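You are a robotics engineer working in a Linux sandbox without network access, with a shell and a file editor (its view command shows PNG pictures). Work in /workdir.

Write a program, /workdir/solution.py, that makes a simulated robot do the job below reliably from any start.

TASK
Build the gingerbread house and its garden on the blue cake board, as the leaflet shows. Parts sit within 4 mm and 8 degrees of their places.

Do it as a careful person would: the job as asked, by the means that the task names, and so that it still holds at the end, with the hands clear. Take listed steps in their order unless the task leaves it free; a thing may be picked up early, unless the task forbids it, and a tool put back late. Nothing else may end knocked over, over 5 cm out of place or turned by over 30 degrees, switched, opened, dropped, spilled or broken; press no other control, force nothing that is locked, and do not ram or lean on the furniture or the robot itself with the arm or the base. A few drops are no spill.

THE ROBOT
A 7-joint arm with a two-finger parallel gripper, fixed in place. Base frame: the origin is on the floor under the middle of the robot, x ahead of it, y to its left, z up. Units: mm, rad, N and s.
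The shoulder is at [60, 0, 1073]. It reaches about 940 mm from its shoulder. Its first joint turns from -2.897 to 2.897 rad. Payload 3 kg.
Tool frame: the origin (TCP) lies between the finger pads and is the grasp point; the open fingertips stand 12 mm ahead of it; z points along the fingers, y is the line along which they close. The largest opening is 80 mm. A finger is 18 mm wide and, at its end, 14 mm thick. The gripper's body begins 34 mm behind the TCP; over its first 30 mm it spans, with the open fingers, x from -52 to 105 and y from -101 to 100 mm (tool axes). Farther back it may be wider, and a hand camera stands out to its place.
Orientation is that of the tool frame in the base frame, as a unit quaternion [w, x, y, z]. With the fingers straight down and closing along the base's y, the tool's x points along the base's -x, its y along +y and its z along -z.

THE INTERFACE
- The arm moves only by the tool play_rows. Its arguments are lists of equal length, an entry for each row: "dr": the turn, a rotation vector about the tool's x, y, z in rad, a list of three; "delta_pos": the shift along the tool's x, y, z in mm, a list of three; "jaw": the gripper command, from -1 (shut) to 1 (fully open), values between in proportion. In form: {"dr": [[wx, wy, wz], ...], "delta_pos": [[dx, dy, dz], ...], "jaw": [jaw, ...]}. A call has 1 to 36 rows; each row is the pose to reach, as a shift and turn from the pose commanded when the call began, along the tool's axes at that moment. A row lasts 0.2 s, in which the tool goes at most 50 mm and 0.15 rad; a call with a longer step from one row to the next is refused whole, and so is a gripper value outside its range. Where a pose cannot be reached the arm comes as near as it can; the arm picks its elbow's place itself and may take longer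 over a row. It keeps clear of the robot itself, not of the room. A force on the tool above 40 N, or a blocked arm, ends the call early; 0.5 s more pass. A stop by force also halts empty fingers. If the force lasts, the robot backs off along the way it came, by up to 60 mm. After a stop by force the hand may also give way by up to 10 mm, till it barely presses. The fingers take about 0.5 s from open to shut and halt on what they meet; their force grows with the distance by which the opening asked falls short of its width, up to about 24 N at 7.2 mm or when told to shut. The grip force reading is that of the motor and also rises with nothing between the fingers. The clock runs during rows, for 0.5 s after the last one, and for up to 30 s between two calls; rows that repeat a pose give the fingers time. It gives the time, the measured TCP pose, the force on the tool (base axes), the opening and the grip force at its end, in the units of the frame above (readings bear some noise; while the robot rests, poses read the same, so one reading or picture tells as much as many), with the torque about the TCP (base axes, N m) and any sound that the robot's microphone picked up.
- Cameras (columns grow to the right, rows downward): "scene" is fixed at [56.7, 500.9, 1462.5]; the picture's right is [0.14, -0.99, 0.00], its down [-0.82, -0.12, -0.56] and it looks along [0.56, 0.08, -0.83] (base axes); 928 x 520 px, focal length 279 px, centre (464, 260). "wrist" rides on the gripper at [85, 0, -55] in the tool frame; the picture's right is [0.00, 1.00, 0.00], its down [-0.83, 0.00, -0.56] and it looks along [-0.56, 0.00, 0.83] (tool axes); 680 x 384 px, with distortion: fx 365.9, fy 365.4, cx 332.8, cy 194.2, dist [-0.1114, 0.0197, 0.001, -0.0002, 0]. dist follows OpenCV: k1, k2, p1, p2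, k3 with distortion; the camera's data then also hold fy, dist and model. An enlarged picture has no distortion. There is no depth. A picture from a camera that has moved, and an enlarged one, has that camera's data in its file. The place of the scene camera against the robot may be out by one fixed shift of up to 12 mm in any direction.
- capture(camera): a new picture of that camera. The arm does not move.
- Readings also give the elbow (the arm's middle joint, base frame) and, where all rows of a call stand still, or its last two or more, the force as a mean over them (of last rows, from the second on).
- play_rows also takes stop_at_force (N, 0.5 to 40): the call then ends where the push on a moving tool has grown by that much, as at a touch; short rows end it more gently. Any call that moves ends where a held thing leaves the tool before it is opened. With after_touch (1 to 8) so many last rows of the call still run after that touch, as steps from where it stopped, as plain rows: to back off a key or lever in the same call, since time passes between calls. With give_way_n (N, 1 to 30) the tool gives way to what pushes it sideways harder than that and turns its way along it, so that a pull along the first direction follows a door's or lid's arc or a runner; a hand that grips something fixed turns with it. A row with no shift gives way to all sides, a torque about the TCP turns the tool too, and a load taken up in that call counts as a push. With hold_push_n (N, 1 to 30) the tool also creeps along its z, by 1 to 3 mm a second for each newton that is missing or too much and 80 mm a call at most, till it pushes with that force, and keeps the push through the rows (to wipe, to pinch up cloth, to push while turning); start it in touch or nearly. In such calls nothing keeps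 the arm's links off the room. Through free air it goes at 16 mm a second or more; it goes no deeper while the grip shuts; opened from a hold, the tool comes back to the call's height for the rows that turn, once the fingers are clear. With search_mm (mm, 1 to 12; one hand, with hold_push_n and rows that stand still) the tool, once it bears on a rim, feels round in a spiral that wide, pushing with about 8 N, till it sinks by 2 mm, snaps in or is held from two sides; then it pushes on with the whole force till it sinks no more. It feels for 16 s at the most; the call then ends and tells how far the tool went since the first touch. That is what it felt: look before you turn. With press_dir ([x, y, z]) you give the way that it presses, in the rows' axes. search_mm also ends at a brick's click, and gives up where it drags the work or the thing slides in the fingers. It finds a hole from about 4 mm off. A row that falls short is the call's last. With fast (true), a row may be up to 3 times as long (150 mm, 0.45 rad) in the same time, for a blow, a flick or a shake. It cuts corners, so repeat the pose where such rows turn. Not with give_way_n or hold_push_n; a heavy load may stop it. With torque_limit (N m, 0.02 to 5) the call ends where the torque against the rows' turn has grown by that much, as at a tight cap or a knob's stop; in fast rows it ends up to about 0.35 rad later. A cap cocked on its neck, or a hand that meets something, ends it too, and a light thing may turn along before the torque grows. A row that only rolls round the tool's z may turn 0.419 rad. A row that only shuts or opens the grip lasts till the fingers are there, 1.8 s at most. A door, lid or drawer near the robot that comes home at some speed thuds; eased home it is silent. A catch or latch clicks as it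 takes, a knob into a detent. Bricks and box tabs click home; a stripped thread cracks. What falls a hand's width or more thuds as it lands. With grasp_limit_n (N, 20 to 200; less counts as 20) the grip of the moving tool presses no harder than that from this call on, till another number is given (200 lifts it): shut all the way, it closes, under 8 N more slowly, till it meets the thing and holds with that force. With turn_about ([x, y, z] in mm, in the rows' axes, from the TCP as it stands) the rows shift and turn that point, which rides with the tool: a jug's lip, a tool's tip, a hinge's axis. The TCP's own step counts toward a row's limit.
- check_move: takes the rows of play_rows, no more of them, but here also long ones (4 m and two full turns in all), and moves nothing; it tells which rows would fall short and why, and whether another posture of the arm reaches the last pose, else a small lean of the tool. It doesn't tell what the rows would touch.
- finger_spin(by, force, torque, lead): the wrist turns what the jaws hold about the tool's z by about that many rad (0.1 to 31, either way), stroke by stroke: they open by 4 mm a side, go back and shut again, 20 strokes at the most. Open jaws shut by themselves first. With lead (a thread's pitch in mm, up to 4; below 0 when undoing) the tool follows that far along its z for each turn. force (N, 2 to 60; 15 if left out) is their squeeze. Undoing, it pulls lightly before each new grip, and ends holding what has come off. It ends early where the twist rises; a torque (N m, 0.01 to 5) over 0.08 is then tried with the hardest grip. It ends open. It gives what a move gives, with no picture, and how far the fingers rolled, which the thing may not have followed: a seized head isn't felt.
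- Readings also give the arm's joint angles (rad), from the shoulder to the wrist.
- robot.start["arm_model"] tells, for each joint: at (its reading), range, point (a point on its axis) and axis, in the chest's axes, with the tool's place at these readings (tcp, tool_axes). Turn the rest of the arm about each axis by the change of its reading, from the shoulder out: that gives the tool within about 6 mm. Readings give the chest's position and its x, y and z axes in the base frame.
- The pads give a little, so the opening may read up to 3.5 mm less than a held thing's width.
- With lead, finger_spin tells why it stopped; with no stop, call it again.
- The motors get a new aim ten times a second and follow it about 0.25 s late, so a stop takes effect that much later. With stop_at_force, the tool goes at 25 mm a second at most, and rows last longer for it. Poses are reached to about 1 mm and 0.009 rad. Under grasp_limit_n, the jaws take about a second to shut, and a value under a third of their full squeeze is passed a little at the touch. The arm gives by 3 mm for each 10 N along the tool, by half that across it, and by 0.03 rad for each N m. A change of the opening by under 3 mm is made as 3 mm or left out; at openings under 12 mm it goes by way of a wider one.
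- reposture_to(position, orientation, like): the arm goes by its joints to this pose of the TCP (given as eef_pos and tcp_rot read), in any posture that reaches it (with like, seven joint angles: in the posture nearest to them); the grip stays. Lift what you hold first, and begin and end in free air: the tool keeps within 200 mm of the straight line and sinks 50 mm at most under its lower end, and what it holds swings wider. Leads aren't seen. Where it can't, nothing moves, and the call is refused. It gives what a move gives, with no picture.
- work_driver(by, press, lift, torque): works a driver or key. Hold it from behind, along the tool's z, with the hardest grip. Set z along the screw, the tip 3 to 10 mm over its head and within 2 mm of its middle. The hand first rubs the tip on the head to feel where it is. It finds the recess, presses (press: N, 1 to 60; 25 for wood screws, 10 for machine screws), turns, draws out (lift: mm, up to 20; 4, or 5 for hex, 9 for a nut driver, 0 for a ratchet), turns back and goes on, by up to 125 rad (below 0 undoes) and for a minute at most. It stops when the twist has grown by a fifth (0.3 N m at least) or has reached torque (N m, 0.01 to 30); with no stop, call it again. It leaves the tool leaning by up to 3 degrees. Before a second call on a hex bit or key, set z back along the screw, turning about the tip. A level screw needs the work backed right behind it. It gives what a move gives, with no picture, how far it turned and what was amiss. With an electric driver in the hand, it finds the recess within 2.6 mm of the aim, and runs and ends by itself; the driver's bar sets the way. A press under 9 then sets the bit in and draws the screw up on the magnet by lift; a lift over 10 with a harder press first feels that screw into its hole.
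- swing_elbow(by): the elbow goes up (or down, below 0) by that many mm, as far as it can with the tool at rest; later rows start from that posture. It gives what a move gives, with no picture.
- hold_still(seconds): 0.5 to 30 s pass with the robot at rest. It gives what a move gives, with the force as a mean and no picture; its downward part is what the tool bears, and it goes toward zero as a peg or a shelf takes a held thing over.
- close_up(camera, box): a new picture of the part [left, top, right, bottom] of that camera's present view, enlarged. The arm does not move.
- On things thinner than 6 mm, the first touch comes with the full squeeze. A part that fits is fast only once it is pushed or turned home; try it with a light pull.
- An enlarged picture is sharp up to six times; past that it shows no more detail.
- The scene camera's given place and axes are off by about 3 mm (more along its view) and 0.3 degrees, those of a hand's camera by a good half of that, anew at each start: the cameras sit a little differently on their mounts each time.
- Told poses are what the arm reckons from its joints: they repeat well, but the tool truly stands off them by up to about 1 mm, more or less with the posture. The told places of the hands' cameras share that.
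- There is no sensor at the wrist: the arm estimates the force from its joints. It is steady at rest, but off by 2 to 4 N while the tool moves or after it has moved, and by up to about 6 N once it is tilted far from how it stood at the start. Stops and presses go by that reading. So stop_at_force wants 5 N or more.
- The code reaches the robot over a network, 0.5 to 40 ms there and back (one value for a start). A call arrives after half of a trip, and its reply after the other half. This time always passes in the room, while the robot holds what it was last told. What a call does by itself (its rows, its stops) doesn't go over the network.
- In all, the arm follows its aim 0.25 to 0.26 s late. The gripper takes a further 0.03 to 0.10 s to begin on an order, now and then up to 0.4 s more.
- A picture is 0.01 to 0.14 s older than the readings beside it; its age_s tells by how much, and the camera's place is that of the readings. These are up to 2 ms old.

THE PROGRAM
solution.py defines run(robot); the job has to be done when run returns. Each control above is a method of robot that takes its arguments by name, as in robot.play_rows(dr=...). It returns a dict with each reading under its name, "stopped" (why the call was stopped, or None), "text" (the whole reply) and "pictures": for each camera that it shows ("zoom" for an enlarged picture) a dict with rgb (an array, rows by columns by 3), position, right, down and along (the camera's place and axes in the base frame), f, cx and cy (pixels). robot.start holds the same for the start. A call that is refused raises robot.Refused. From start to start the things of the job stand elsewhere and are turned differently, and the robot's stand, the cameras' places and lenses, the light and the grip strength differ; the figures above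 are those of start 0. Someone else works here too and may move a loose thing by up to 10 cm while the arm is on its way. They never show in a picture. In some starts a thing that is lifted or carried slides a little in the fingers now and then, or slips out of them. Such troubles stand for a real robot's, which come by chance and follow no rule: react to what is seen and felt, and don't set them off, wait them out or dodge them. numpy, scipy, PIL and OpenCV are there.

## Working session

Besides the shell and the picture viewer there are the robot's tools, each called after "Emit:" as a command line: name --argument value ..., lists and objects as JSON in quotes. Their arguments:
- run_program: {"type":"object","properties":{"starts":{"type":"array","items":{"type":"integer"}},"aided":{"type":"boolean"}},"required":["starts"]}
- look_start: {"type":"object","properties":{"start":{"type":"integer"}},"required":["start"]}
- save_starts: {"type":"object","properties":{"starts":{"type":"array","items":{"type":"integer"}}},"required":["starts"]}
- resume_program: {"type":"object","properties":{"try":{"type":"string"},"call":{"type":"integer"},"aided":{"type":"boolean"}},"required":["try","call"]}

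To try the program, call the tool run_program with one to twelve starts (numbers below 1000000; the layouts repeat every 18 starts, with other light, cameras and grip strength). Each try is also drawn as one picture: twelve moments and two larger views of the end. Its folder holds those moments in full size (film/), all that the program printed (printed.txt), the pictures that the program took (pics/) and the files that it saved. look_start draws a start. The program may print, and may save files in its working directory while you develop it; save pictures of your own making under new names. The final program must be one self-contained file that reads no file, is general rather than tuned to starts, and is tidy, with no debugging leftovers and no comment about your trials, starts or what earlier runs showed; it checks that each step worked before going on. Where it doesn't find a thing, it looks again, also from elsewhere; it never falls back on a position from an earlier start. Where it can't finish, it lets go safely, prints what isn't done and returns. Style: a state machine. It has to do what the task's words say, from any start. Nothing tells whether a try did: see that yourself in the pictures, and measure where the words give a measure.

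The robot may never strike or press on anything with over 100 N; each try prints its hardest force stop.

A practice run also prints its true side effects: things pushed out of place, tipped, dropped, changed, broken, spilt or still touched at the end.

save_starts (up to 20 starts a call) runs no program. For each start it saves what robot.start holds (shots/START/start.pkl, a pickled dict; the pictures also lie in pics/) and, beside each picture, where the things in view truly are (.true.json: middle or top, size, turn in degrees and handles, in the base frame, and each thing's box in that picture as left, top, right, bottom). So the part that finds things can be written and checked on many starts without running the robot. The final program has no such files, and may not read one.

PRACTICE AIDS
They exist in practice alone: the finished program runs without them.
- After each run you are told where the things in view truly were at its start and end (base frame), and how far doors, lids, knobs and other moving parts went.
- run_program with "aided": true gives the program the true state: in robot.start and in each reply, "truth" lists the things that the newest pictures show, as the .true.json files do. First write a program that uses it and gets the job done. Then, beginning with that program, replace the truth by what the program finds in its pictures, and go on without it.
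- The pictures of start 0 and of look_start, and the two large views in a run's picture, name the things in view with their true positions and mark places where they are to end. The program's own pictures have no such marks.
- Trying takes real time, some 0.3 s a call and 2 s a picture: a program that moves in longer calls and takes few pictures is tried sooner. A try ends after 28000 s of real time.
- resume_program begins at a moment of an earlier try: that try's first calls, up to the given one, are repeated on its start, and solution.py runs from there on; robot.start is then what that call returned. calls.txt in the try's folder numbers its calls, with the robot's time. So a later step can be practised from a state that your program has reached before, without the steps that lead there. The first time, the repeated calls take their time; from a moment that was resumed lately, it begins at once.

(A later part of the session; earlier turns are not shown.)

```bash
cd /workdir; cat src/d_arm.py src/f_table.py
```

```text
# ------------------------------------------------------------------------------ the arm

SHOULDER = np.array([60.0, 0.0, 1073.0])
FULL_STRETCH = 716.0            # from the shoulder to the wrist
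CAMERA = pose((85, 0, -55), np.array([[0, -0.826, -0.564], [1, 0, 0], [0, -0.564, 0.826]]))
CAMERA_PITCH = rad(34.3)        # between the fingers and the camera's line of sight
PADS = pose((0, 0, 3))          # the middle of the pads
WHOLE = {'wrist': (0, 0, 680, 384), 'scene': (0, 0, 928, 520)}
MOST_ROWS = 30
PINCH = 0.65                    # how far under its width the jaws shut on a brittle thing


def pointing(yaw, tilt=0.0):
    """Fingers down with the camera looking toward yaw, then tilted toward where it looks."""
    return turned(Z, yaw) @ turned(Y, -tilt) @ pose(turn=np.diag([-1.0, 1.0, -1.0]))


def looking_at(target, yaw, pitch, distance):
    """The tool's pose from which the camera sees the target, pitch away from straight down."""
    T = pointing(yaw, pitch - CAMERA_PITCH)
    return shifted(T, target - apply(T @ CAMERA, Z * distance))


def bearing(point):
    return heading(point - SHOULDER)


def radius(point):
    return np.linalg.norm((point - SHOULDER)[:2])


def around_shoulder(angle, distance):
    """The point of the table at this bearing and radius."""
    return np.r_[SHOULDER[:2] + distance * np.array([np.cos(angle), np.sin(angle)]), RACK_TOP]


def easy_pose(angle):
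    """A pose high over the table at this bearing, with every joint well within its range."""
    return shifted(pointing(angle + np.pi / 4), around_shoulder(angle, 470) + Z * 270)


def raised(T, height, pull):
    """The pose T lifted to at least a height, and pulled toward the robot."""
    inward = -pull * unit((T[:3, 3] - SHOULDER) * [1, 1, 0])
    return shifted(T, inward + Z * max(height - T[2, 3], 0))


def posture(T):
    """With the elbow up: the wrist's distance from the shoulder, its bend, and its roll from mid-range."""
    x, z = T[:3, 0], T[:3, 2]
    line = T[:3, 3] - 207 * z - SHOULDER
    line -= 88 * unit(line - (line @ z) * z)
    stretch = np.linalg.norm(line)
    at_wrist = np.arccos(np.clip((393 ** 2 + stretch ** 2 - 327 ** 2) / (2 * 393 * stretch), -1, 1))
    pitch = np.arcsin(line[2] / stretch) - at_wrist - 0.21
    forearm = unit(line * [1, 1, 0]) * np.cos(pitch) + Z * np.sin(pitch)
    level, hinge = unit(np.cross(Z, line)), np.cross(forearm, z)
    side = np.sign(hinge @ level)
    hinge = side * hinge + 0.6 * level
    roll = np.arctan2(z @ np.cross(hinge, x), hinge @ x)
    return stretch, side * np.arccos(forearm @ z), wrapped(0.75 * np.pi + roll)


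def strain(T):
    """How awkward a pose is for the arm; infinite if it is out of the question."""
    stretch, bend, roll = posture(T)
    if stretch > FULL_STRETCH or bend < -0.55 or abs(roll) > 2.7:
        return np.inf
    return (max(stretch - 650, 0) / 25) ** 2 + (max(0.45 - bend, 0) / 0.35) ** 2 + (max(abs(roll) - 2, 0) / 0.35) ** 2


def sweep(A, B, stride, turn, eased=False):
    """Poses from A to B, a stride and a turn apart at most, the way round that the wrist allows."""
    def attitude(T):
        axis = np.cross(-Z, T[:3, 2])
        lean = unit(axis) * np.arctan2(np.linalg.norm(axis), -T[2, 2])
        return np.r_[T[:3, 3], lean, heading(-(pose(turn=-lean) @ T)[:3, 0])]

    start, change = attitude(A), attitude(B) - attitude(A)
    allowed = wrapped(bearing(B[:3, 3]) - bearing(A[:3, 3])) - (posture(B)[2] - posture(A)[2])
    change[6] = allowed + wrapped(change[6] - allowed) if gap(A, B)[1] > 0.3 else wrapped(change[6])
    count = max(np.linalg.norm(change[:3]) / stride, (np.linalg.norm(change[3:6]) + abs(change[6])) / turn, 1e-6)
    shares = np.linspace(0, 1, int(np.ceil(count * 1.5 + 1 if eased else count)) + 1)[1:]
    shares = shares ** 2 * (3 - 2 * shares) if eased else shares
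    return [pose(at[:3], at[3:6]) @ pointing(at[6]) for at in start + shares[:, None] * change]


class Arm:
    """Moves the tool, works the jaws and takes pictures."""

    def __init__(self, robot):
        self.robot = robot
        self.opening, self.pinching = 80.0, False
        self.hand = Body(hand_shape(80), np.eye(4))
        self.correction, self.gains = np.eye(4), np.ones(3)
        self._note(robot.start)
        self.commanded = self.T

    def _note(self, reply):
        self.width, self.grip_force, self.elbow = reply['width'], reply['grasp_force'], np.array(reply['elbow'])
        self.hand.T = pose(reply['eef_pos'], Rotation.from_quat(np.roll(reply['tcp_rot'], -1)).as_matrix())
        self.hand.shape = hand_shape(round(self.width))

    @property
    def T(self):
        return self.hand.T

    @property
    def holding(self):
        if self.pinching:
            return self.width > self.opening - 0.1
        return self.grip_force > 0.7 and self.width > self.opening + 0.3

    def _rows(self, poses):
        steps = np.array([twist(inverse(self.commanded) @ T) for T in poses])
        for before, turn in zip(steps[:, 3:], steps[1:, 3:]):
            turn[:] = min(turn, turn - 2 * np.pi * unit(turn), key=lambda way: np.linalg.norm(way - before))
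        return dict(delta_pos=steps[:, :3].tolist(), dr=steps[:, 3:].tolist(), jaw=[self.opening / 40 - 1] * len(poses))

    def _play(self, poses, **options):
        for some in np.array_split(np.array(poses), -(-len(poses) // MOST_ROWS)):
            held, reply = self.holding, self.robot.play_rows(**self._rows(some), **options)
            self._note(reply)
            if held and not self.holding and self.width > self.opening + 0.3:
                self._note(self.robot.hold_still(seconds=0.5))      # slack, but not shut: read the grip again
            # The joints stick and slip, so one reading tells only roughly what is commanded.
            self.commanded = self.T if reply['stopped'] else between(some[-1], self.T, 0.4)
            if reply['stopped']:
                return False
        return True

    def _through(self, goals, *pace):
        return [T for A, B in zip([self.commanded, *goals], goals) for T in sweep(A, B, *pace)]

    def reaches(self, *goals):
        """Whether the arm can go through these poses in turn."""
        try:
            return 'would fall short' not in self.robot.check_move(**self._rows(self._through(goals, 400, 1.0)))
        except self.robot.Refused:
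            return False

    def move(self, *goals):
        """Straight moves through free air; tells whether the arm arrived."""
        free = self._play(self._through(goals, 45, 0.14, True))
        distance, angle = gap(self.T, goals[-1])
        return free and distance < 6 and angle < 0.05

    def reposture(self, goal):
        """Goes by the joints to an easy pose, with the elbow up; tells whether the arm arrived."""
        try:
            self._note(self.robot.reposture_to(
                position=goal[:3, 3].tolist(), like=[bearing(goal[:3, 3]), -0.2, 0, 2.4, 0, 0.9, -0.8],
                orientation=np.roll(Rotation.from_matrix(goal[:3, :3]).as_quat(), 1).tolist()))
        except self.robot.Refused:
            return False
        self.commanded = self.T
        return gap(self.T, goal)[0] < 10

    def settle(self, goal, point=(0, 0, 0)):
        """Goes to a pose close by, until a point that rides with the tool is well in its place."""
        for _ in range(4):
            miss = apply(goal, point) - apply(self.T, point)
            if np.linalg.norm(miss * [1, 1, 0.4]) < 0.55 and gap(self.T, goal)[1] < 0.009:
                break
            self.move(goal)

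    def creep(self, shift, stride, force=6.0):
        """A slow straight shift that ends at a touch; tells whether it went all the way."""
        return self._play(sweep(self.commanded, shifted(self.commanded, shift), stride, 1), stop_at_force=force)

    def jaws(self, opening):
        self.opening, self.pinching = float(np.clip(opening, 0, 80)), False
        self._play([self.commanded] * 3)

    def jaws_miss(self, opening):
        """Works the jaws, and tells by how much they stand wider than asked."""
        self.jaws(opening)
        return self.width - opening

    def feel(self, width):
        """How wide a thing is that the pads may meet a little sooner than at this width."""
        self.jaws(width + 4.3)
        felt = width + 0.3 + self.jaws_miss(width + 0.3)
        self.jaws(width + 9)
        return max(felt, width)

    def trim_jaws(self, width):
        """Readies the empty jaws for a pinch at this width.

        They step by whole millimetres from where they stand, and only a long stroke changes the odd fraction."""
        for stroke in range(40):
            misses = [self.jaws_miss(width - PINCH + wider) for wider in (14, 10, 7, 3)]
            if np.abs(misses).max() < 0.35 and abs(np.mean(misses)) < 0.16:
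                break
            self.jaws(4 + stroke * 2.7 % 7)

    def pinch(self, width):
        """Shuts trimmed jaws on a brittle thing by their least step, which ends a hair under its width."""
        if abs(self.jaws_miss(width - PINCH + 3)) < 0.38:
            self.jaws(width - 0.2)
            self.pinching = True

    def raise_elbow(self):
        """Brings the elbow back over the line to the wrist if it has strayed to the side."""
        wrist = apply(self.T, Z * -207)
        if abs((self.elbow - SHOULDER) @ unit(np.cross(Z, wrist - SHOULDER))) > 45:
            self._note(self.robot.swing_elbow(by=100))

    def look(self, camera='wrist', box=None):
        """An undistorted picture of a part of the camera's view, by default of all."""
        reply = self.robot.close_up(camera=camera, box=[int(edge) for edge in box or WHOLE[camera]])
        picture, hand = reply['pictures']['zoom'], Body(self.hand.shape, self.T)
        return View(picture, hand, self.correction, self.gains) if camera == 'wrist' else View(picture, hand)

    def look_closer(self, body, whole, margin):
        """An enlarged picture of a body that the whole view shows, in a list; none if it would gain nothing."""
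        pixels, depth = whole.project(apply(body.T, body.shape.wires))
        shown = whole.holds(pixels)
        if not shown.any():
            return []
        # The raw picture, in which the box is given, has a longer focal length at its middle.
        flat = (pixels[shown] - whole.middle) / whole.focal
        pixels = whole.middle + 366 * flat * (1 - 0.1 * np.minimum((flat ** 2).sum(1, keepdims=True), 1))
        low, high = pixels.min(0), pixels.max(0)
        share = max(((high - low + 2 * margin * 366 / depth[shown].min()) / whole.size).max(), 1 / 4)
        if share > 0.8:
            return []
        size = np.array(WHOLE['wrist'][2:])
        corner = np.clip((low + high - share * size) / 2, 0, (1 - share) * size)
        return [self.look(box=[*corner, *(corner + share * size)])]


# ------------------------------------------------------------------------------ the table

LOOSE_PARTS = ('roof', 'roof', 'chimney', 'orange gumdrop', 'purple gumdrop', 'yellow gumdrop')
RESTING_LEVELS = (TABLE_TOP + 2, RACK_TOP + 2, RACK_TOP + 12)
LOOSE_LEVELS = (TABLE_TOP + 1.3, TRAY_FLOOR + 1.1)  # from close by, every level looks a little high
SEEN = 0.42     # the support from which a fit is believed

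# How far a body's pose may be off, as twists in its own frame.
FLAT = (8, 8, 0, 0, 0, 0.08)
SNUG = (1, 1, 0.2, 0.008, 0.003, 0.02)
SHIFTED = (4, 4, 2, 0.003, 0.003, 0.1)
FREE = (4, 4, 4, 0.1, 0.1, 0.1)
ANYHOW = [(FREE, 9, 0)]


def fits_for(part):
    """The ways to fit a part from a guess: spread, reach, and the credit for keeping to the guess."""
    return [(FREE, 7, 0.04)] if part.kind.squat else [(SNUG, 3, 0.07), (SHIFTED, 7, 0.04), *ANYHOW]


def levelled(T, height):
    return pose((*T[:2, 3], height), Z * heading(T[:3, 0]))


class Table:
    """What stands on the table and where, as far as the pictures have shown it."""

    def __init__(self):
        self.board, self.leaflet = Body(board_shape()), Body(leaflet_shape())
        self.rack, self.tray = Body(rack_shape()), Body(tray_shape())
        self.levels = {self.board: BOARD_TOP, self.leaflet: TABLE_TOP, self.rack: RACK_TOP, self.tray: TABLE_TOP}
        self.parts = [Part(name, self.rack.T @ pose((x, y, 0)), self.rack)
                      for name, (_, _, places) in RACK_SLOTS.items() for x, y in places]
        self.parts += map(Part, LOOSE_PARTS)
        self.bodies = [TABLE, *self.levels, *self.parts]
        self.cloth = np.zeros((0, 3))

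    def riders(self, body):
        return [part for part in self.parts if part.carrier is body]

    def others(self, body):
        return [other for other in self.bodies if other is not body]

    def under(self, point):
        """The board or the rack, if the point is over one of them."""
        bases = [self.board, self.rack]
        return [*bases, None][cast(bases, point + Z * 50, -Z[None])[1][0]]

    def way_out(self, part):
        """The first shifts that lift a part, if need be out from under an overhang; None if it is pinned down."""
        others = [other for other in self.parts if other is not part]
        least, loose = min(clearance(part, others, 0), -0.5) - 1.5, part.rise * 16

        def free(*shifts):
            stops = np.cumsum([0 * Z, *shifts], 0)
            return all(clearance(Body(part.shape, shifted(part.T, at)), others, 0) > least
                       for start, end in zip(stops, stops[1:]) for at in np.linspace(start, end, 8))

        if not free(loose, Z * 70):
            for distance, up, yaw in itertools.product((15, 30, 45), (loose, loose / 3), ALL_ROUND[::2]):
                aside = apply(turned(Z, yaw), X * distance)
                if free(up, aside, Z * 80) and free(up, 1.4 * aside):
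                    return [up, 1.4 * aside, Z * 41 - up]
        return [loose, Z * 25] if free(loose) else None

    def map_cloth(self, views):
        """Notes the points at which the views show nothing but the bare table cloth."""
        grid = np.mgrid[-760:760:8, -760:760:8, :1].transpose(3, 1, 2, 0)[0] + [*SHOULDER[:2], TABLE_TOP]
        bare = np.zeros(grid.shape[:2], np.uint8)
        for view in views:
            pixels, _ = view.project(grid)
            bare |= view.holds(pixels, 3) & (likeness(tones(view.sample(pixels)), CLOTH) > 0.5)
        self.cloth = grid[cv2.erode(bare, np.ones((3, 3))) > 0]

    def vacant(self, part, seats):
        """The seats that nothing else is near."""
        others = [body for body in self.bodies if body not in (part, TABLE, self.tray)]
        return [seat for seat in seats
                if clearance(Body(part.shape, seat.T), [body for body in others if body is not seat.base], 13) > 12]

    def beds(self, part, share):
        """Free places on the tray or the cloth for a part that stands (share 0), lies (1), or is let go in between."""
        turns = [pose(turn=np.multiply(share, fall)) for fall in part.kind.falls[:None if share else 1]]
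        yaws = [yaw for yaw in ALL_ROUND[::2] if share or yaw < 2 * np.pi / part.kind.symmetry]
        rests = [turned(Z, yaw) @ lying(part.shape, pose(-apply(turn, part.shape.centre) * [1, 1, 0]) @ turn, 0)
                 for turn in turns for yaw in yaws]
        outlines = np.array([apply(rest, part.shape.wires[::3]) for rest in rests]) * [1, 1, 0]
        floor = apply(self.tray.T, np.mgrid[-92:93:8, -136:137:8, 4:5].reshape(3, -1).T)
        flat = KDTree(np.vstack([self.cloth, floor]))
        things = [apply(body.T, body.shape.corners) for body in (self.leaflet, *self.parts) if body is not part]
        room = KDTree(np.vstack(things)).query(flat.data)[0]
        merits = np.minimum(room, 110) - np.abs(np.linalg.norm((flat.data - SHOULDER)[:, :2], axis=1) - 540) / 3
        spots, beds = [], []
        for spot in flat.data[np.argsort(-merits)[:2500:2]]:
            if len(spots) < 14 and all(np.linalg.norm(spot - other) > 40 for other in spots):
                fitting = flat.query(outlines + spot)[0].max(1) < 6
                if fitting.mean() >= 0.5:
                    spots.append(spot)
                    beds += [shifted(rest, spot) for rest in itertools.compress(rests, fitting)]
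        return self.vacant(part, [Seat(part.name, TABLE, inverse(TABLE.T) @ T, [Gate(10, 2)], rim=False, way=T[2, :3],
                                       cost=2 + (gap(T, self.board.T)[0] / 330) ** 4) for T in beds])

    def slots(self, part):
        """The free slots of the rack that a part fits into."""
        length, width, _ = RACK_SLOTS.get(part.name, (np.inf, np.inf, None))
        return self.vacant(part, [Seat(part.name, self.rack, pose((x, y, 0)), [Gate(11, 4.5)])
                                  for half_x, half_y, places in RACK_SLOTS.values()
                                  if half_x >= length and half_y >= width for x, y in places])

    def parking(self, part):
        """Free places where a part can stand for a while."""
        return self.slots(part) + self.beds(part, 0.2 * (part.fallen and part.kind.stout))

    def locate(self, body, views, middle, within):
        """Searches the views for an upright body within a distance of a point; tells whether it is there."""
        group = [body, *self.riders(body)]
        known = [other for other in self.bodies if other not in group]
        yaws = np.linspace(-np.pi, np.pi, 100)
        if body is self.leaflet:
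            yaws = bearing(middle) - np.pi / 2 + yaws / 4.5
        rests = [pose(Z * self.levels.get(body, TABLE_TOP + 2), Z * yaw) for yaw in yaws]
        spread = FLAT if body in self.levels else (5, 5, 2, 0, 0, 0.1)
        found = [(0, body.T)]
        for merit, body.T in Clues(group, views, known, middle, within).search(rests):
            support = fit(body, views, known, spread, np.clip(body.shape.radius / 7, 6, 20), group[1:])
            if support > SEEN:
                found.append((support * merit, body.T))
        body.T = max(found, key=lambda pair: pair[0])[1]
        return len(found) > 1

    def trials(self, part, views, guesses, fits):
        """Fits a part from each guess in each way, and tells the credit and the pose that come of it.

        An upright pose gets the benefit of the doubt; one that runs into other things or floats does not."""
        others = self.others(part)
        for guess, (spread, reach, credit) in itertools.product(guesses, fits):
            part.T = guess
            credit += fit(part, views, others, spread, reach) - 0.06 * part.fallen
            room, cores = clearance(part, others, 10), apply(part.T, part.shape.centres)
            buried = any(other.shape.distance(apply(inverse(other.T), cores), 0) < -1 for other in others)
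            yield credit - 0.1 * max(-room - 2.5, 0) - 0.02 * max(room - 3, 0) - buried, part.T

    def adopt(self, part, credit, T):
        """Puts a part in a pose if that is credible, and tells whether it is."""
        if part.kind.symmetry > 2:
            T = T @ turned(Z, heading(T[2]) - np.pi / 2)    # a round part's x is kept level
        part.put(*((T, self.under(apply(T, part.shape.centre))) if credit > SEEN else (NOWHERE, None)))
        return credit > SEEN

    def confirm(self, part, views, guess):
        """Puts a part where the views show it close to a guess; tells whether they do."""
        return self.adopt(part, *max(self.trials(part, views, [guess], fits_for(part)), key=lambda pair: pair[0]))

    def identify(self, part, views, guesses, middle, within):
        """Finds how a part stands or lies, near a guess or within a distance of a point; tells whether it is there."""
        clues = Clues([part], views, self.others(part), middle, within)

        def sightings(turns, tumbling, wanted):
            rests = [turned(Z, CHANCE.uniform(0, 2 * np.pi)) @ lying(part.shape, pose(turn=turn), level)
                     for turn in turns for level in RESTING_LEVELS]
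            return [T for _, T in clues.search(rests, tumbling, wanted)]

        def best(found):
            credits, gains = np.array([credit for credit, _ in found]), clues.scores(np.array([T for _, T in found]))[0]
            return found[np.argmax(credits + (credits > SEEN) + 0.3 * np.maximum(gains, 0) / max(gains.max(), 0.02))]

        upright, on_face = [0 * X] * 60, [ON_FACE] * 60
        askew = (sightings(upright, True, 2) + sightings(on_face, True, 2)
                 + sightings(Rotation.random(170, CHANCE).as_rotvec(), True, 4))
        found = [(0, NOWHERE), *self.trials(part, views, guesses + sightings(upright, False, 2), fits_for(part)),
                 *self.trials(part, views, askew, ANYHOW)]
        core = pose(np.average(part.shape.centres, 0, part.shape.radii ** 3))
        flips = [best(found)[1] @ core @ pose(turn=np.pi * axis) @ inverse(core) for axis in (0 * X, X, Y, Z)]
        return self.adopt(part, *best([*found, *self.trials(part, views, flips, ANYHOW)]))

    def follow(self, body, views, reach=4):
        """Refits the board, the rack or the tray; tells whether it is where it was taken to be."""
        before = body.T = levelled(body.T, self.levels[body])
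        spread = (reach / 2, reach / 2, 0.5, 0.001, 0.001, reach / 300)
        if fit(body, views, self.bodies, spread, reach, self.riders(body)) < SEEN:
            body.T = before
            return False
        return True

    def refit(self, part, views, spread, reach):
        """Refits a part; tells whether it is where it was taken to be."""
        before = part.T
        if fit(part, views, self.bodies, spread, reach) < SEEN:
            part.T = before
            return False
        return True

    def refit_loose(self, part, views):
        """Refits a loose part, which stands level unless it rests on a rim."""
        if not self.refit(part, views, (3, 3, 2, 0.06, 0.06, 0.08), 6):
            return False
        free = part.T
        part.T = levelled(free, min(LOOSE_LEVELS, key=lambda level: abs(level - free[2, 3])))
        distance, angle = gap(part.T, free)
        if distance > 3 or angle > 0.07 or not self.refit(part, views, (1, 1, 0.5, 0.003, 0.003, 0.04), 3):
            part.T = free
        return True

    def refit_held(self, part, squash, views, pads, caught):
        """Refits the part in the fingers if it has clearly slid or swung between the pads.

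        Once it has caught on something, a small gain is believed too, if the fit is clean."""
        shape = part.shape.squashed(inverse(part.T) @ pads, squash)

        def attempt(slide, spread):
            body = Body(shape, shifted(part.T, -Z * slide))
            return fit(body, views, self.others(part), spread, 4, frame=pads), body.T

        as_held, _ = attempt(0, (0.05, 0.1, 0.05, 0.0005, 0.0005, 0.0005))
        swung = (0.5, 0.25, 1.5, part.kind.rock, 0.03, 0.004)
        support, T = max((attempt(slide, swung) for slide in (0, -4, 4, 8, 12, 16)),
                         key=lambda found: found[0] - 0.004 * gap(part.T, found[1])[0])
        if support > 0.6 and support - as_held > (min(0.06, 0.6 * (1 - support)) if caught else part.kind.doubt):
            part.T = T
```

```bash
cd /workdir; cat src/e_plan.py
```

```text
# ------------------------------------------------------------------------------ the plan

FROM_ABOVE = -0.55      # the upward part of the fingers' direction is less than this
FROM_ASIDE = -0.3       # and less than this where a part that has fallen is stood up
ON_FACE, ON_SIDE = (np.pi / 2, 0, 0), (0, rad(102), 0)      # the turns by which a part falls over


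@dataclass(eq=False)
class Grip:
    pose: np.ndarray    # of the tool in the part's frame
    width: float
    cost: float
    squash: float       # to what share of its width the pads press the part
    span: float         # what the open jaws have to take in
    tipped: np.ndarray  # how the closing jaws tip the part, where the hand leans to reach it


@dataclass
class Kind:
    shape: Shape
    symmetry: int       # in how many turns about its z it looks the same
    grips: list
    lines: list         # on which the jaws can take it when it has fallen over: middle, direction and width
    squeeze: float      # by how much the jaws are asked to shut under its width
    face: tuple = (0, 1, 0)     # the side from which it is seen best
    rock: float = 0.003         # how far it may rock from pad to pad
    doubt: float = 0.06         # how much better a fit has to be to show that it has slid
    drop: float = 0.0           # how far over its seat it is let go
    falls: tuple = (ON_FACE,)   # the ways in which it can lie
    stout: bool = False         # let go aslant, it drops onto its foot
    capped: bool = False        # the pads may meet a cap that is wider than the rest, and crush it
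    squat: bool = False         # caught aslant on its socket's rim, it looks nearly as if it were seated

    @property
    def brittle(self):
        return self.squeeze == PINCH


def grips(width, yaws, spots, tilts, cost=0.0, squash=1.0):
    """Grips with the middle of the pads at spots of a part, tilted by so many degrees."""
    return [Grip(pose(spot) @ pointing(yaw, rad(tilt)) @ inverse(PADS), width, cost + (tilt / 35) ** 2, squash,
                 width, np.eye(4)) for yaw, spot, tilt in itertools.product(yaws, spots, tilts)]


def leaning(upright, degrees, pivot):
    """Grips by the faces that reach farther: the hand leans, and the part tips about a height as the jaws shut."""
    return [replace(grip, cost=grip.cost + 2.5 + degrees / 8,
                    span=grip.width + 2 * rad(degrees) * (grip.pose[2, 3] - pivot + 12),
                    tipped=pose(Z * pivot, X * side * rad(degrees)) @ pose(Z * -pivot))
            for grip in upright for side in (-1, 1)]


BY_FACES, BY_EDGES, ALL_ROUND = (0, np.pi), (-np.pi / 2, np.pi / 2), np.arange(16) * np.pi / 8
SLIGHT, STEEP = (0, -12, 12, -24, 24), (0, -12, 12, -22, 22, -30, 30, -37, 37, -45, 45)


def across(width, *heights):
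    return [((0, 0, height), X, width) for height in heights]


def through(width, *spots):
    return [((x, 0, z), Y, width) for x, z in spots]


def end_to_end(width, *places):
    return [((x, 0, width / 2), Z, width) for x in places]


def grips_round(T, middle, direction, width):
    """Grips from above on a line through a part in the pose T, with the pads reaching more or less far past it."""
    middle, y = apply(T, middle), T[:3, :3] @ direction
    down = unit(y[2] * y - Z)
    frame = inverse(T) @ pose(middle, np.c_[np.cross(y, down), y, down])
    return [Grip(frame @ pose(Z * (reach - 9 * (np.cos(tilt) + abs(np.sin(tilt)))), Y * tilt) @ turned(Z, yaw)
                 @ inverse(PADS), width, 4 + 5 / reach, 1.0, width, np.eye(4))
            for tilt, yaw, reach in itertools.product(rad(np.arange(-48, 49, 12)), BY_FACES, (9, 6, 3.5, 2, 1))
            if abs(y[2]) < 0.8 and middle[2] - reach > TABLE_TOP]


def gable():
    by_peak = grips(7, BY_FACES, [(0, 0, 84)], SLIGHT, squash=0.9)
    by_eave = grips(7, BY_FACES, [(-45, 0, 56), (45, 0, 56)], STEEP, 6, 0.9)
    return Kind(gable_shape(), 2, by_peak + leaning(by_peak, 7, 4.5) + leaning(by_peak, 12, 4.5) + by_eave,
                through(7, (0, 84), (-45, 50), (45, 50), (-40, 14), (40, 14)), 4.2)


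def wall():
    lines = across(74, 47, 29, 11) + end_to_end(58, -22, 0, 22) + through(7, (0, 45), (-25, 40), (25, 40))
    return Kind(wall_shape(), 2, grips(7, BY_FACES, [(0, 0, 42)], SLIGHT, squash=0.9), lines, 4.2)


def door():
    holds = grips(29.5, BY_EDGES, [(0, 0, 28)], STEEP) + grips(29.5, BY_EDGES, [(0, -4, 33), (0, 4, 33)], STEEP, 1)
    return Kind(door_shape(), 2, holds, across(29.5, 28, 18, 8) + end_to_end(46.8, 0) + through(7, (0, 32)), 3.3)


def roof():
    def by_knob(height, tilts):
        return grips(28, BY_FACES, [(8.3, 0, height)], tilts, squash=0.945)

    holds = (by_knob(18, (0,)) + by_knob(20.5, STEEP[1:]) + leaning(by_knob(24, STEEP), 6, 20)
             + leaning(by_knob(26.5, STEEP), 10, 20) + grips(27, BY_EDGES, [(8.3, 0, 20.5)], STEEP, 3.5, 0.93))
    return Kind(roof_shape(), 1, holds, [], 2.7, face=(0, 0, 1))


def chimney():
    holds = (grips(26, BY_FACES, [(0, 0, 30.5)], (0,)) + grips(26, BY_FACES, [(0, 0, 32)], STEEP[1:])
             + grips(28.2, BY_EDGES, [(0, 0, 34)], SLIGHT, 2))
    lines = across(28.2, 34) + across(41.6, 8) + through(26, (0, 31))
    return Kind(chimney_shape(), 2, holds, lines, 1.7, falls=(ON_FACE, ON_SIDE), stout=True, capped=True)


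def tree(shape):
    """Trees are too thin to be pinched by their faces, so they hang by the tips of a tier."""
    lines = across(33.5, 49) + across(43.4, 29) + across(52, 6)
    return Kind(shape, 2, grips(33.5, BY_EDGES, [(0, 0, 51)], STEEP), lines, 2.5, rock=0.03)


def gumdrop(material):
    holds = grips(19.5, ALL_ROUND, [(0, 0, 18)], STEEP, squash=0.94)
    return Kind(gumdrop_shape(material), 16, holds, across(19.5, 9, 13) + end_to_end(21, 0), 4.2,
                face=(0, 0, 0), drop=2, stout=True, squat=True)


def fence():
    holds = grips(60, BY_EDGES, [(0, 0, 23), (0, 0, 27)], SLIGHT)
    return Kind(fence_shape(), 2, holds, across(60, 25, 15, 6), PINCH, drop=1)


def stick():
    holds = grips(12, ALL_ROUND, [(0, 0, 35)], SLIGHT) + grips(12, ALL_ROUND, [(0, 0, 43)], SLIGHT, 1.5)
    return Kind(stick_shape(), 16, holds, across(12, 46, 28, 10), 3.2, face=(0, 0, 0), doubt=0.15)


KINDS = {
    'gable': gable(),
    'wall': wall(),
    'door': door(),
    'roof': roof(),
    'chimney': chimney(),
    'dark tree': tree(dark_tree_shape()),
    'pale tree': tree(pale_tree_shape()),
    'orange gumdrop': gumdrop(ORANGE),
    'purple gumdrop': gumdrop(PURPLE),
    'yellow gumdrop': gumdrop(YELLOW),
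    'fence': fence(),
    'candy stick': stick(),
}


class Part(Body):
    def __init__(self, name, T=NOWHERE, carrier=None):
        self.name, self.kind = name, KINDS[name]
        self.picks = []         # the poses in which the tool has gone for it
        self.searches = 0       # since it was last in the hand
        super().__init__(self.kind.shape, T, carrier)

    @property
    def fallen(self):
        return bool(self.T[2, 2] < 0.8)

    @property
    def rise(self):
        """The way in which it comes free: a part that only leans may still be in its slot."""
        return Z if self.fallen else self.T[:3, 2]

    @property
    def grips(self):
        """Those that come from above."""
        askew = bool(self.T[2, 2] < 0.99)
        spare = [grip for line in self.kind.lines * askew for grip in grips_round(self.T, *line)]
        return [grip for grip in self.kind.grips + spare if (self.T @ grip.tipped @ grip.pose)[2, 2] < FROM_ABOVE]


@dataclass
class Gate:
    """A stretch of the way into a seat on which a part may catch, as heights over the seat."""
    top: float
    passed: float
    swivel: float = 0.0     # the part goes through it turned by this much, to be narrower


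@dataclass(eq=False)
class Seat:
    """A part's place on a base, and the way from which it comes in, in its own frame."""
    name: str
    base: Body
    pose: np.ndarray
    gates: list
    rim: bool = True        # whether the last gate is a socket with a level rim
    way: tuple = (0, 0, 1)
    mate: 'Seat' = None     # the seat of the part that it slots into
    cost: float = 0.0
    part: Part = None
    tries: int = 0

    @property
    def T(self):
        if self.mate:
            return self.base.T @ pose((*self.mate.part.local[:2, 3], 0), self.pose[:3, :3])
        return self.base.T @ self.pose

    def has(self, part):
        """Whether the part sits here, well within what the leaflet allows."""
        kind, local = part.kind, inverse(self.T) @ part.T
        spin = 0 if kind.symmetry > 2 else wrapped(heading(local[:3, 0]) * kind.symmetry) / kind.symmetry
        off = part.centre - apply(self.T, kind.shape.centre)
        return (part.name == self.name and np.linalg.norm(off) < 3.2 and not (kind.squat and off[2] > 0.9)
                and np.hypot(np.arccos(min(local[2, 2], 1)), spin) < rad(5.5))


def leaflet_steps(board):
    def seat(name, place, *gates, yaw=0.0, z=0.0, **more):
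        return Seat(name, board, pose((*place, z), Z * yaw), list(gates), **more)

    across, sides = np.pi / 2, (-1, 1)
    pitch = np.arctan2(RIDGE[1] - EAVE[1], EAVE[0])
    on_slope = pose((EAVE[0], 0, EAVE[1]), Y * pitch) @ pose((-42.7, 0, 0))
    dark_trees = [seat('dark tree', place, Gate(10.5, 4.5), yaw=across) for place in TREES]
    return [
        [seat('gable', (0, HOUSE_Y + side * 42.1), Gate(12.5, 3.5)) for side in sides],
        [seat('wall', (side * 51.75, HOUSE_Y), Gate(82, 52, rad(30)), Gate(12.5, 4.5), yaw=across) for side in sides],
        [seat('door', (0, DOOR_Y), Gate(9.5, 4.5))],
        [Seat('roof', board, pose(Y * HOUSE_Y, Z * yaw) @ on_slope, [Gate(10, 2.5)], rim=False, way=(-0.15, 0, 1))
         for yaw in (0, np.pi)],
        [seat('chimney', (0, HOUSE_Y), Gate(10, 2.5), z=99.3, rim=False)],
        dark_trees,
        [seat('pale tree', place, Gate(70, 65), Gate(35, 30), Gate(10.5, 4.5), rim=False, mate=mate)
         for place, mate in zip(TREES, dark_trees)],
        [seat(colour + ' gumdrop', place, Gate(7, 1.2), rim=False)
         for colour, place in zip(('orange', 'purple', 'yellow'), GUMDROPS)],
        [seat('fence', place, Gate(9.5, 4.5)) for place in FENCES],
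        [seat('candy stick', place, Gate(15.5, 6)) for place in STICKS],
    ]


@dataclass
class Plan:
    part: Part
    grip: Grip
    seat: Seat = None
    turn: float = 0.0   # of the part on its seat, one of those in which it looks the same
    pick_opening: float = 0.0
    place_opening: float = 0.0

    @property
    def depth(self):
        """How far the fingertips reach down past the part's top."""
        return ((apply(self.part.T, self.part.shape.corners) - self.pick()[:3, 3]) @ self.part.rise).max() + 15

    @property
    def way(self):
        return self.seat.T[:3, :3] @ self.seat.way

    @property
    def seated(self):
        return self.seat.T @ turned(Z, self.turn)

    def pick(self, height=0.0):
        return shifted(self.part.T @ self.grip.tipped @ self.grip.pose, self.part.rise * height)

    def over(self, height=0.0):
        """The part's pose at a height over the place where it is let go."""
        return shifted(self.seated, self.way * (self.part.kind.drop + height))

    def place(self, height=0.0):
        return self.over(height) @ self.grip.pose

    def hidden(self, height, bodies):
        """How much of the part the others hide from the camera at a height over its seat."""
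        others = [body for body in bodies if body is not self.part]
        return hidden_share(Body(self.part.shape, self.over(height)), self.place(height), others)


def room_for_hand(T, way, width, obstacles):
    """The cost of bringing the open hand to a pose along a way, and the opening that suits best."""
    best = np.inf, 0
    for play, cost in ((7, 0), (4.5, 0.4), (3, 1.2)):
        opening = min(width + 2 * play, 80)
        shape, least = hand_shape(round(opening)), 8
        for height in (0, 12, 30, 60):
            if least > 1:
                least = clearance(Body(shape, shifted(T, way * height)), obstacles, least)
        if least > 1:
            best = min(best, (cost + ((8 - least) / 3.5) ** 2, opening))
        if least == 8:
            break
    return best


def hidden_share(body, T, obstacles):
    """How much of a body the obstacles hide from the camera when the tool is at T."""
    origin = (T @ CAMERA)[:3, 3]
    sight = apply(body.T, body.shape.wires[::4]) - origin
    return np.mean(cast(obstacles, origin, unit(sight))[0] < np.linalg.norm(sight, axis=1))


def viewpoints(part, start, bodies, views):
    """Poses of the tool from which the camera sees a part's face unlike in the views, the best first."""
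    others, face = [body for body in bodies if body is not part], part.T[:3, :3] @ part.kind.face

    def cost(T):
        sight = (T @ CAMERA)[:3, 2]
        edge_on = max(0.8 - abs(sight @ face), 0)
        alike = max([0] + [sight @ view.T[:3, 2] - 0.7 for view in views])
        return strain(T) + 5 * hidden_share(part, T, others) + 10 * edge_on + 40 * alike + 0.4 * gap(start, T)[1]

    poses = [looking_at(part.centre, yaw, CAMERA_PITCH, distance) for yaw in ALL_ROUND for distance in (230, 300)]
    return sorted((T for T in poses if strain(T) < np.inf), key=cost)[:10]


def best_first(items, *stages):
    """What comes of the items through all stages, the cheapest first; a stage yields extra costs and new items."""
    order = itertools.count()
    queue = [(0.0, next(order), 0, item) for item in items]
    while queue:
        cost, _, done, item = heapq.heappop(queue)
        if done == len(stages):
            yield item
            continue
        for extra, successor in stages[done](item):
            if extra < np.inf:
                heapq.heappush(queue, (cost + extra, next(order), done + 1, successor))


def plans(parts, seats, bodies, held=None, useful=lambda seat: True):
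    """The ways to bring one of the parts to a useful seat, the best first; held is the grip, if it has one."""
    rooms = {}

    def awkwardness(T):
        return strain(T) - 2 * np.log(-T[2, 2])

    def room(part, T, way, width):
        key = part, width, (np.round(T, 2) + 0).tobytes()
        if key not in rooms:
            rooms[key] = room_for_hand(T, way, width, [body for body in bodies if body is not part])
        return rooms[key]

    def with_grips(part):
        for plan in (Plan(part, grip) for grip in part.grips):
            tried = sum(bool(np.less(gap(T, plan.pick()), (8, 0.25)).all()) for T in part.picks)
            yield plan.grip.cost + 1.5 * tried + awkwardness(plan.pick()), plan

    def with_room_to_pick(plan):
        cost, opening = room(plan.part, plan.pick(), plan.part.rise, plan.grip.span)
        yield cost, replace(plan, pick_opening=opening)

    def with_seats(plan):
        part = plan.part
        for seat, turn in itertools.product(seats, np.linspace(0, 2 * np.pi, part.kind.symmetry, endpoint=False)):
            plan = replace(plan, seat=seat, turn=turn)
            if seat.name == part.name and (T := plan.place())[2, 2] < (FROM_ASIDE if part.fallen else FROM_ABOVE):
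                yield seat.cost + 3 * seat.tries + awkwardness(T), plan

    def with_room_to_place(plan):
        if useful(plan.seat):
            cost, opening = room(plan.part, plan.place(), plan.way, plan.grip.width)
            if cost < np.inf:
                yield cost + 6 * plan.hidden(plan.seat.gates[-1].top + 3, bodies), replace(plan, place_opening=opening)

    if held:
        return best_first([Plan(part, held, pick_opening=held.width) for part in parts], with_seats, with_room_to_place)
    return best_first(parts, with_grips, with_room_to_pick, with_seats, with_room_to_place)


def route(hand, load, goal, obstacles):
    """Waypoints to the goal: up, across and down, no higher than it takes; None if there is no room."""
    start, obstacles = hand.T, [body for body in obstacles if body is not load]
    riders = [(hand.shape, np.eye(4))] + ([(load.shape, load.local)] if load else [])

    def room(T, limit):
        return min(clearance(Body(shape, T @ local), obstacles, limit) for shape, local in riders)

    lowest = min(start[2, 3], goal[2, 3])
    ends = min(room(start, 10), room(goal, 10)) - 1.5
    for pull, rise in sorted(itertools.product((0, 70, 140), range(0, 301, 30)), key=sum):
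        first, last = raised(start, lowest + rise, pull), raised(goal, lowest + rise, pull)
        legs = (first, last, 20 if rise else max(ends + 1, 0)), (start, first, ends), (last, goal, ends)
        if all(room(T, least + 1) > least and posture(T)[0] < FULL_STRETCH
               for A, B, least in legs for T in sweep(A, B, 18, 0.15)):
            return [first, last, goal]
    return None
```

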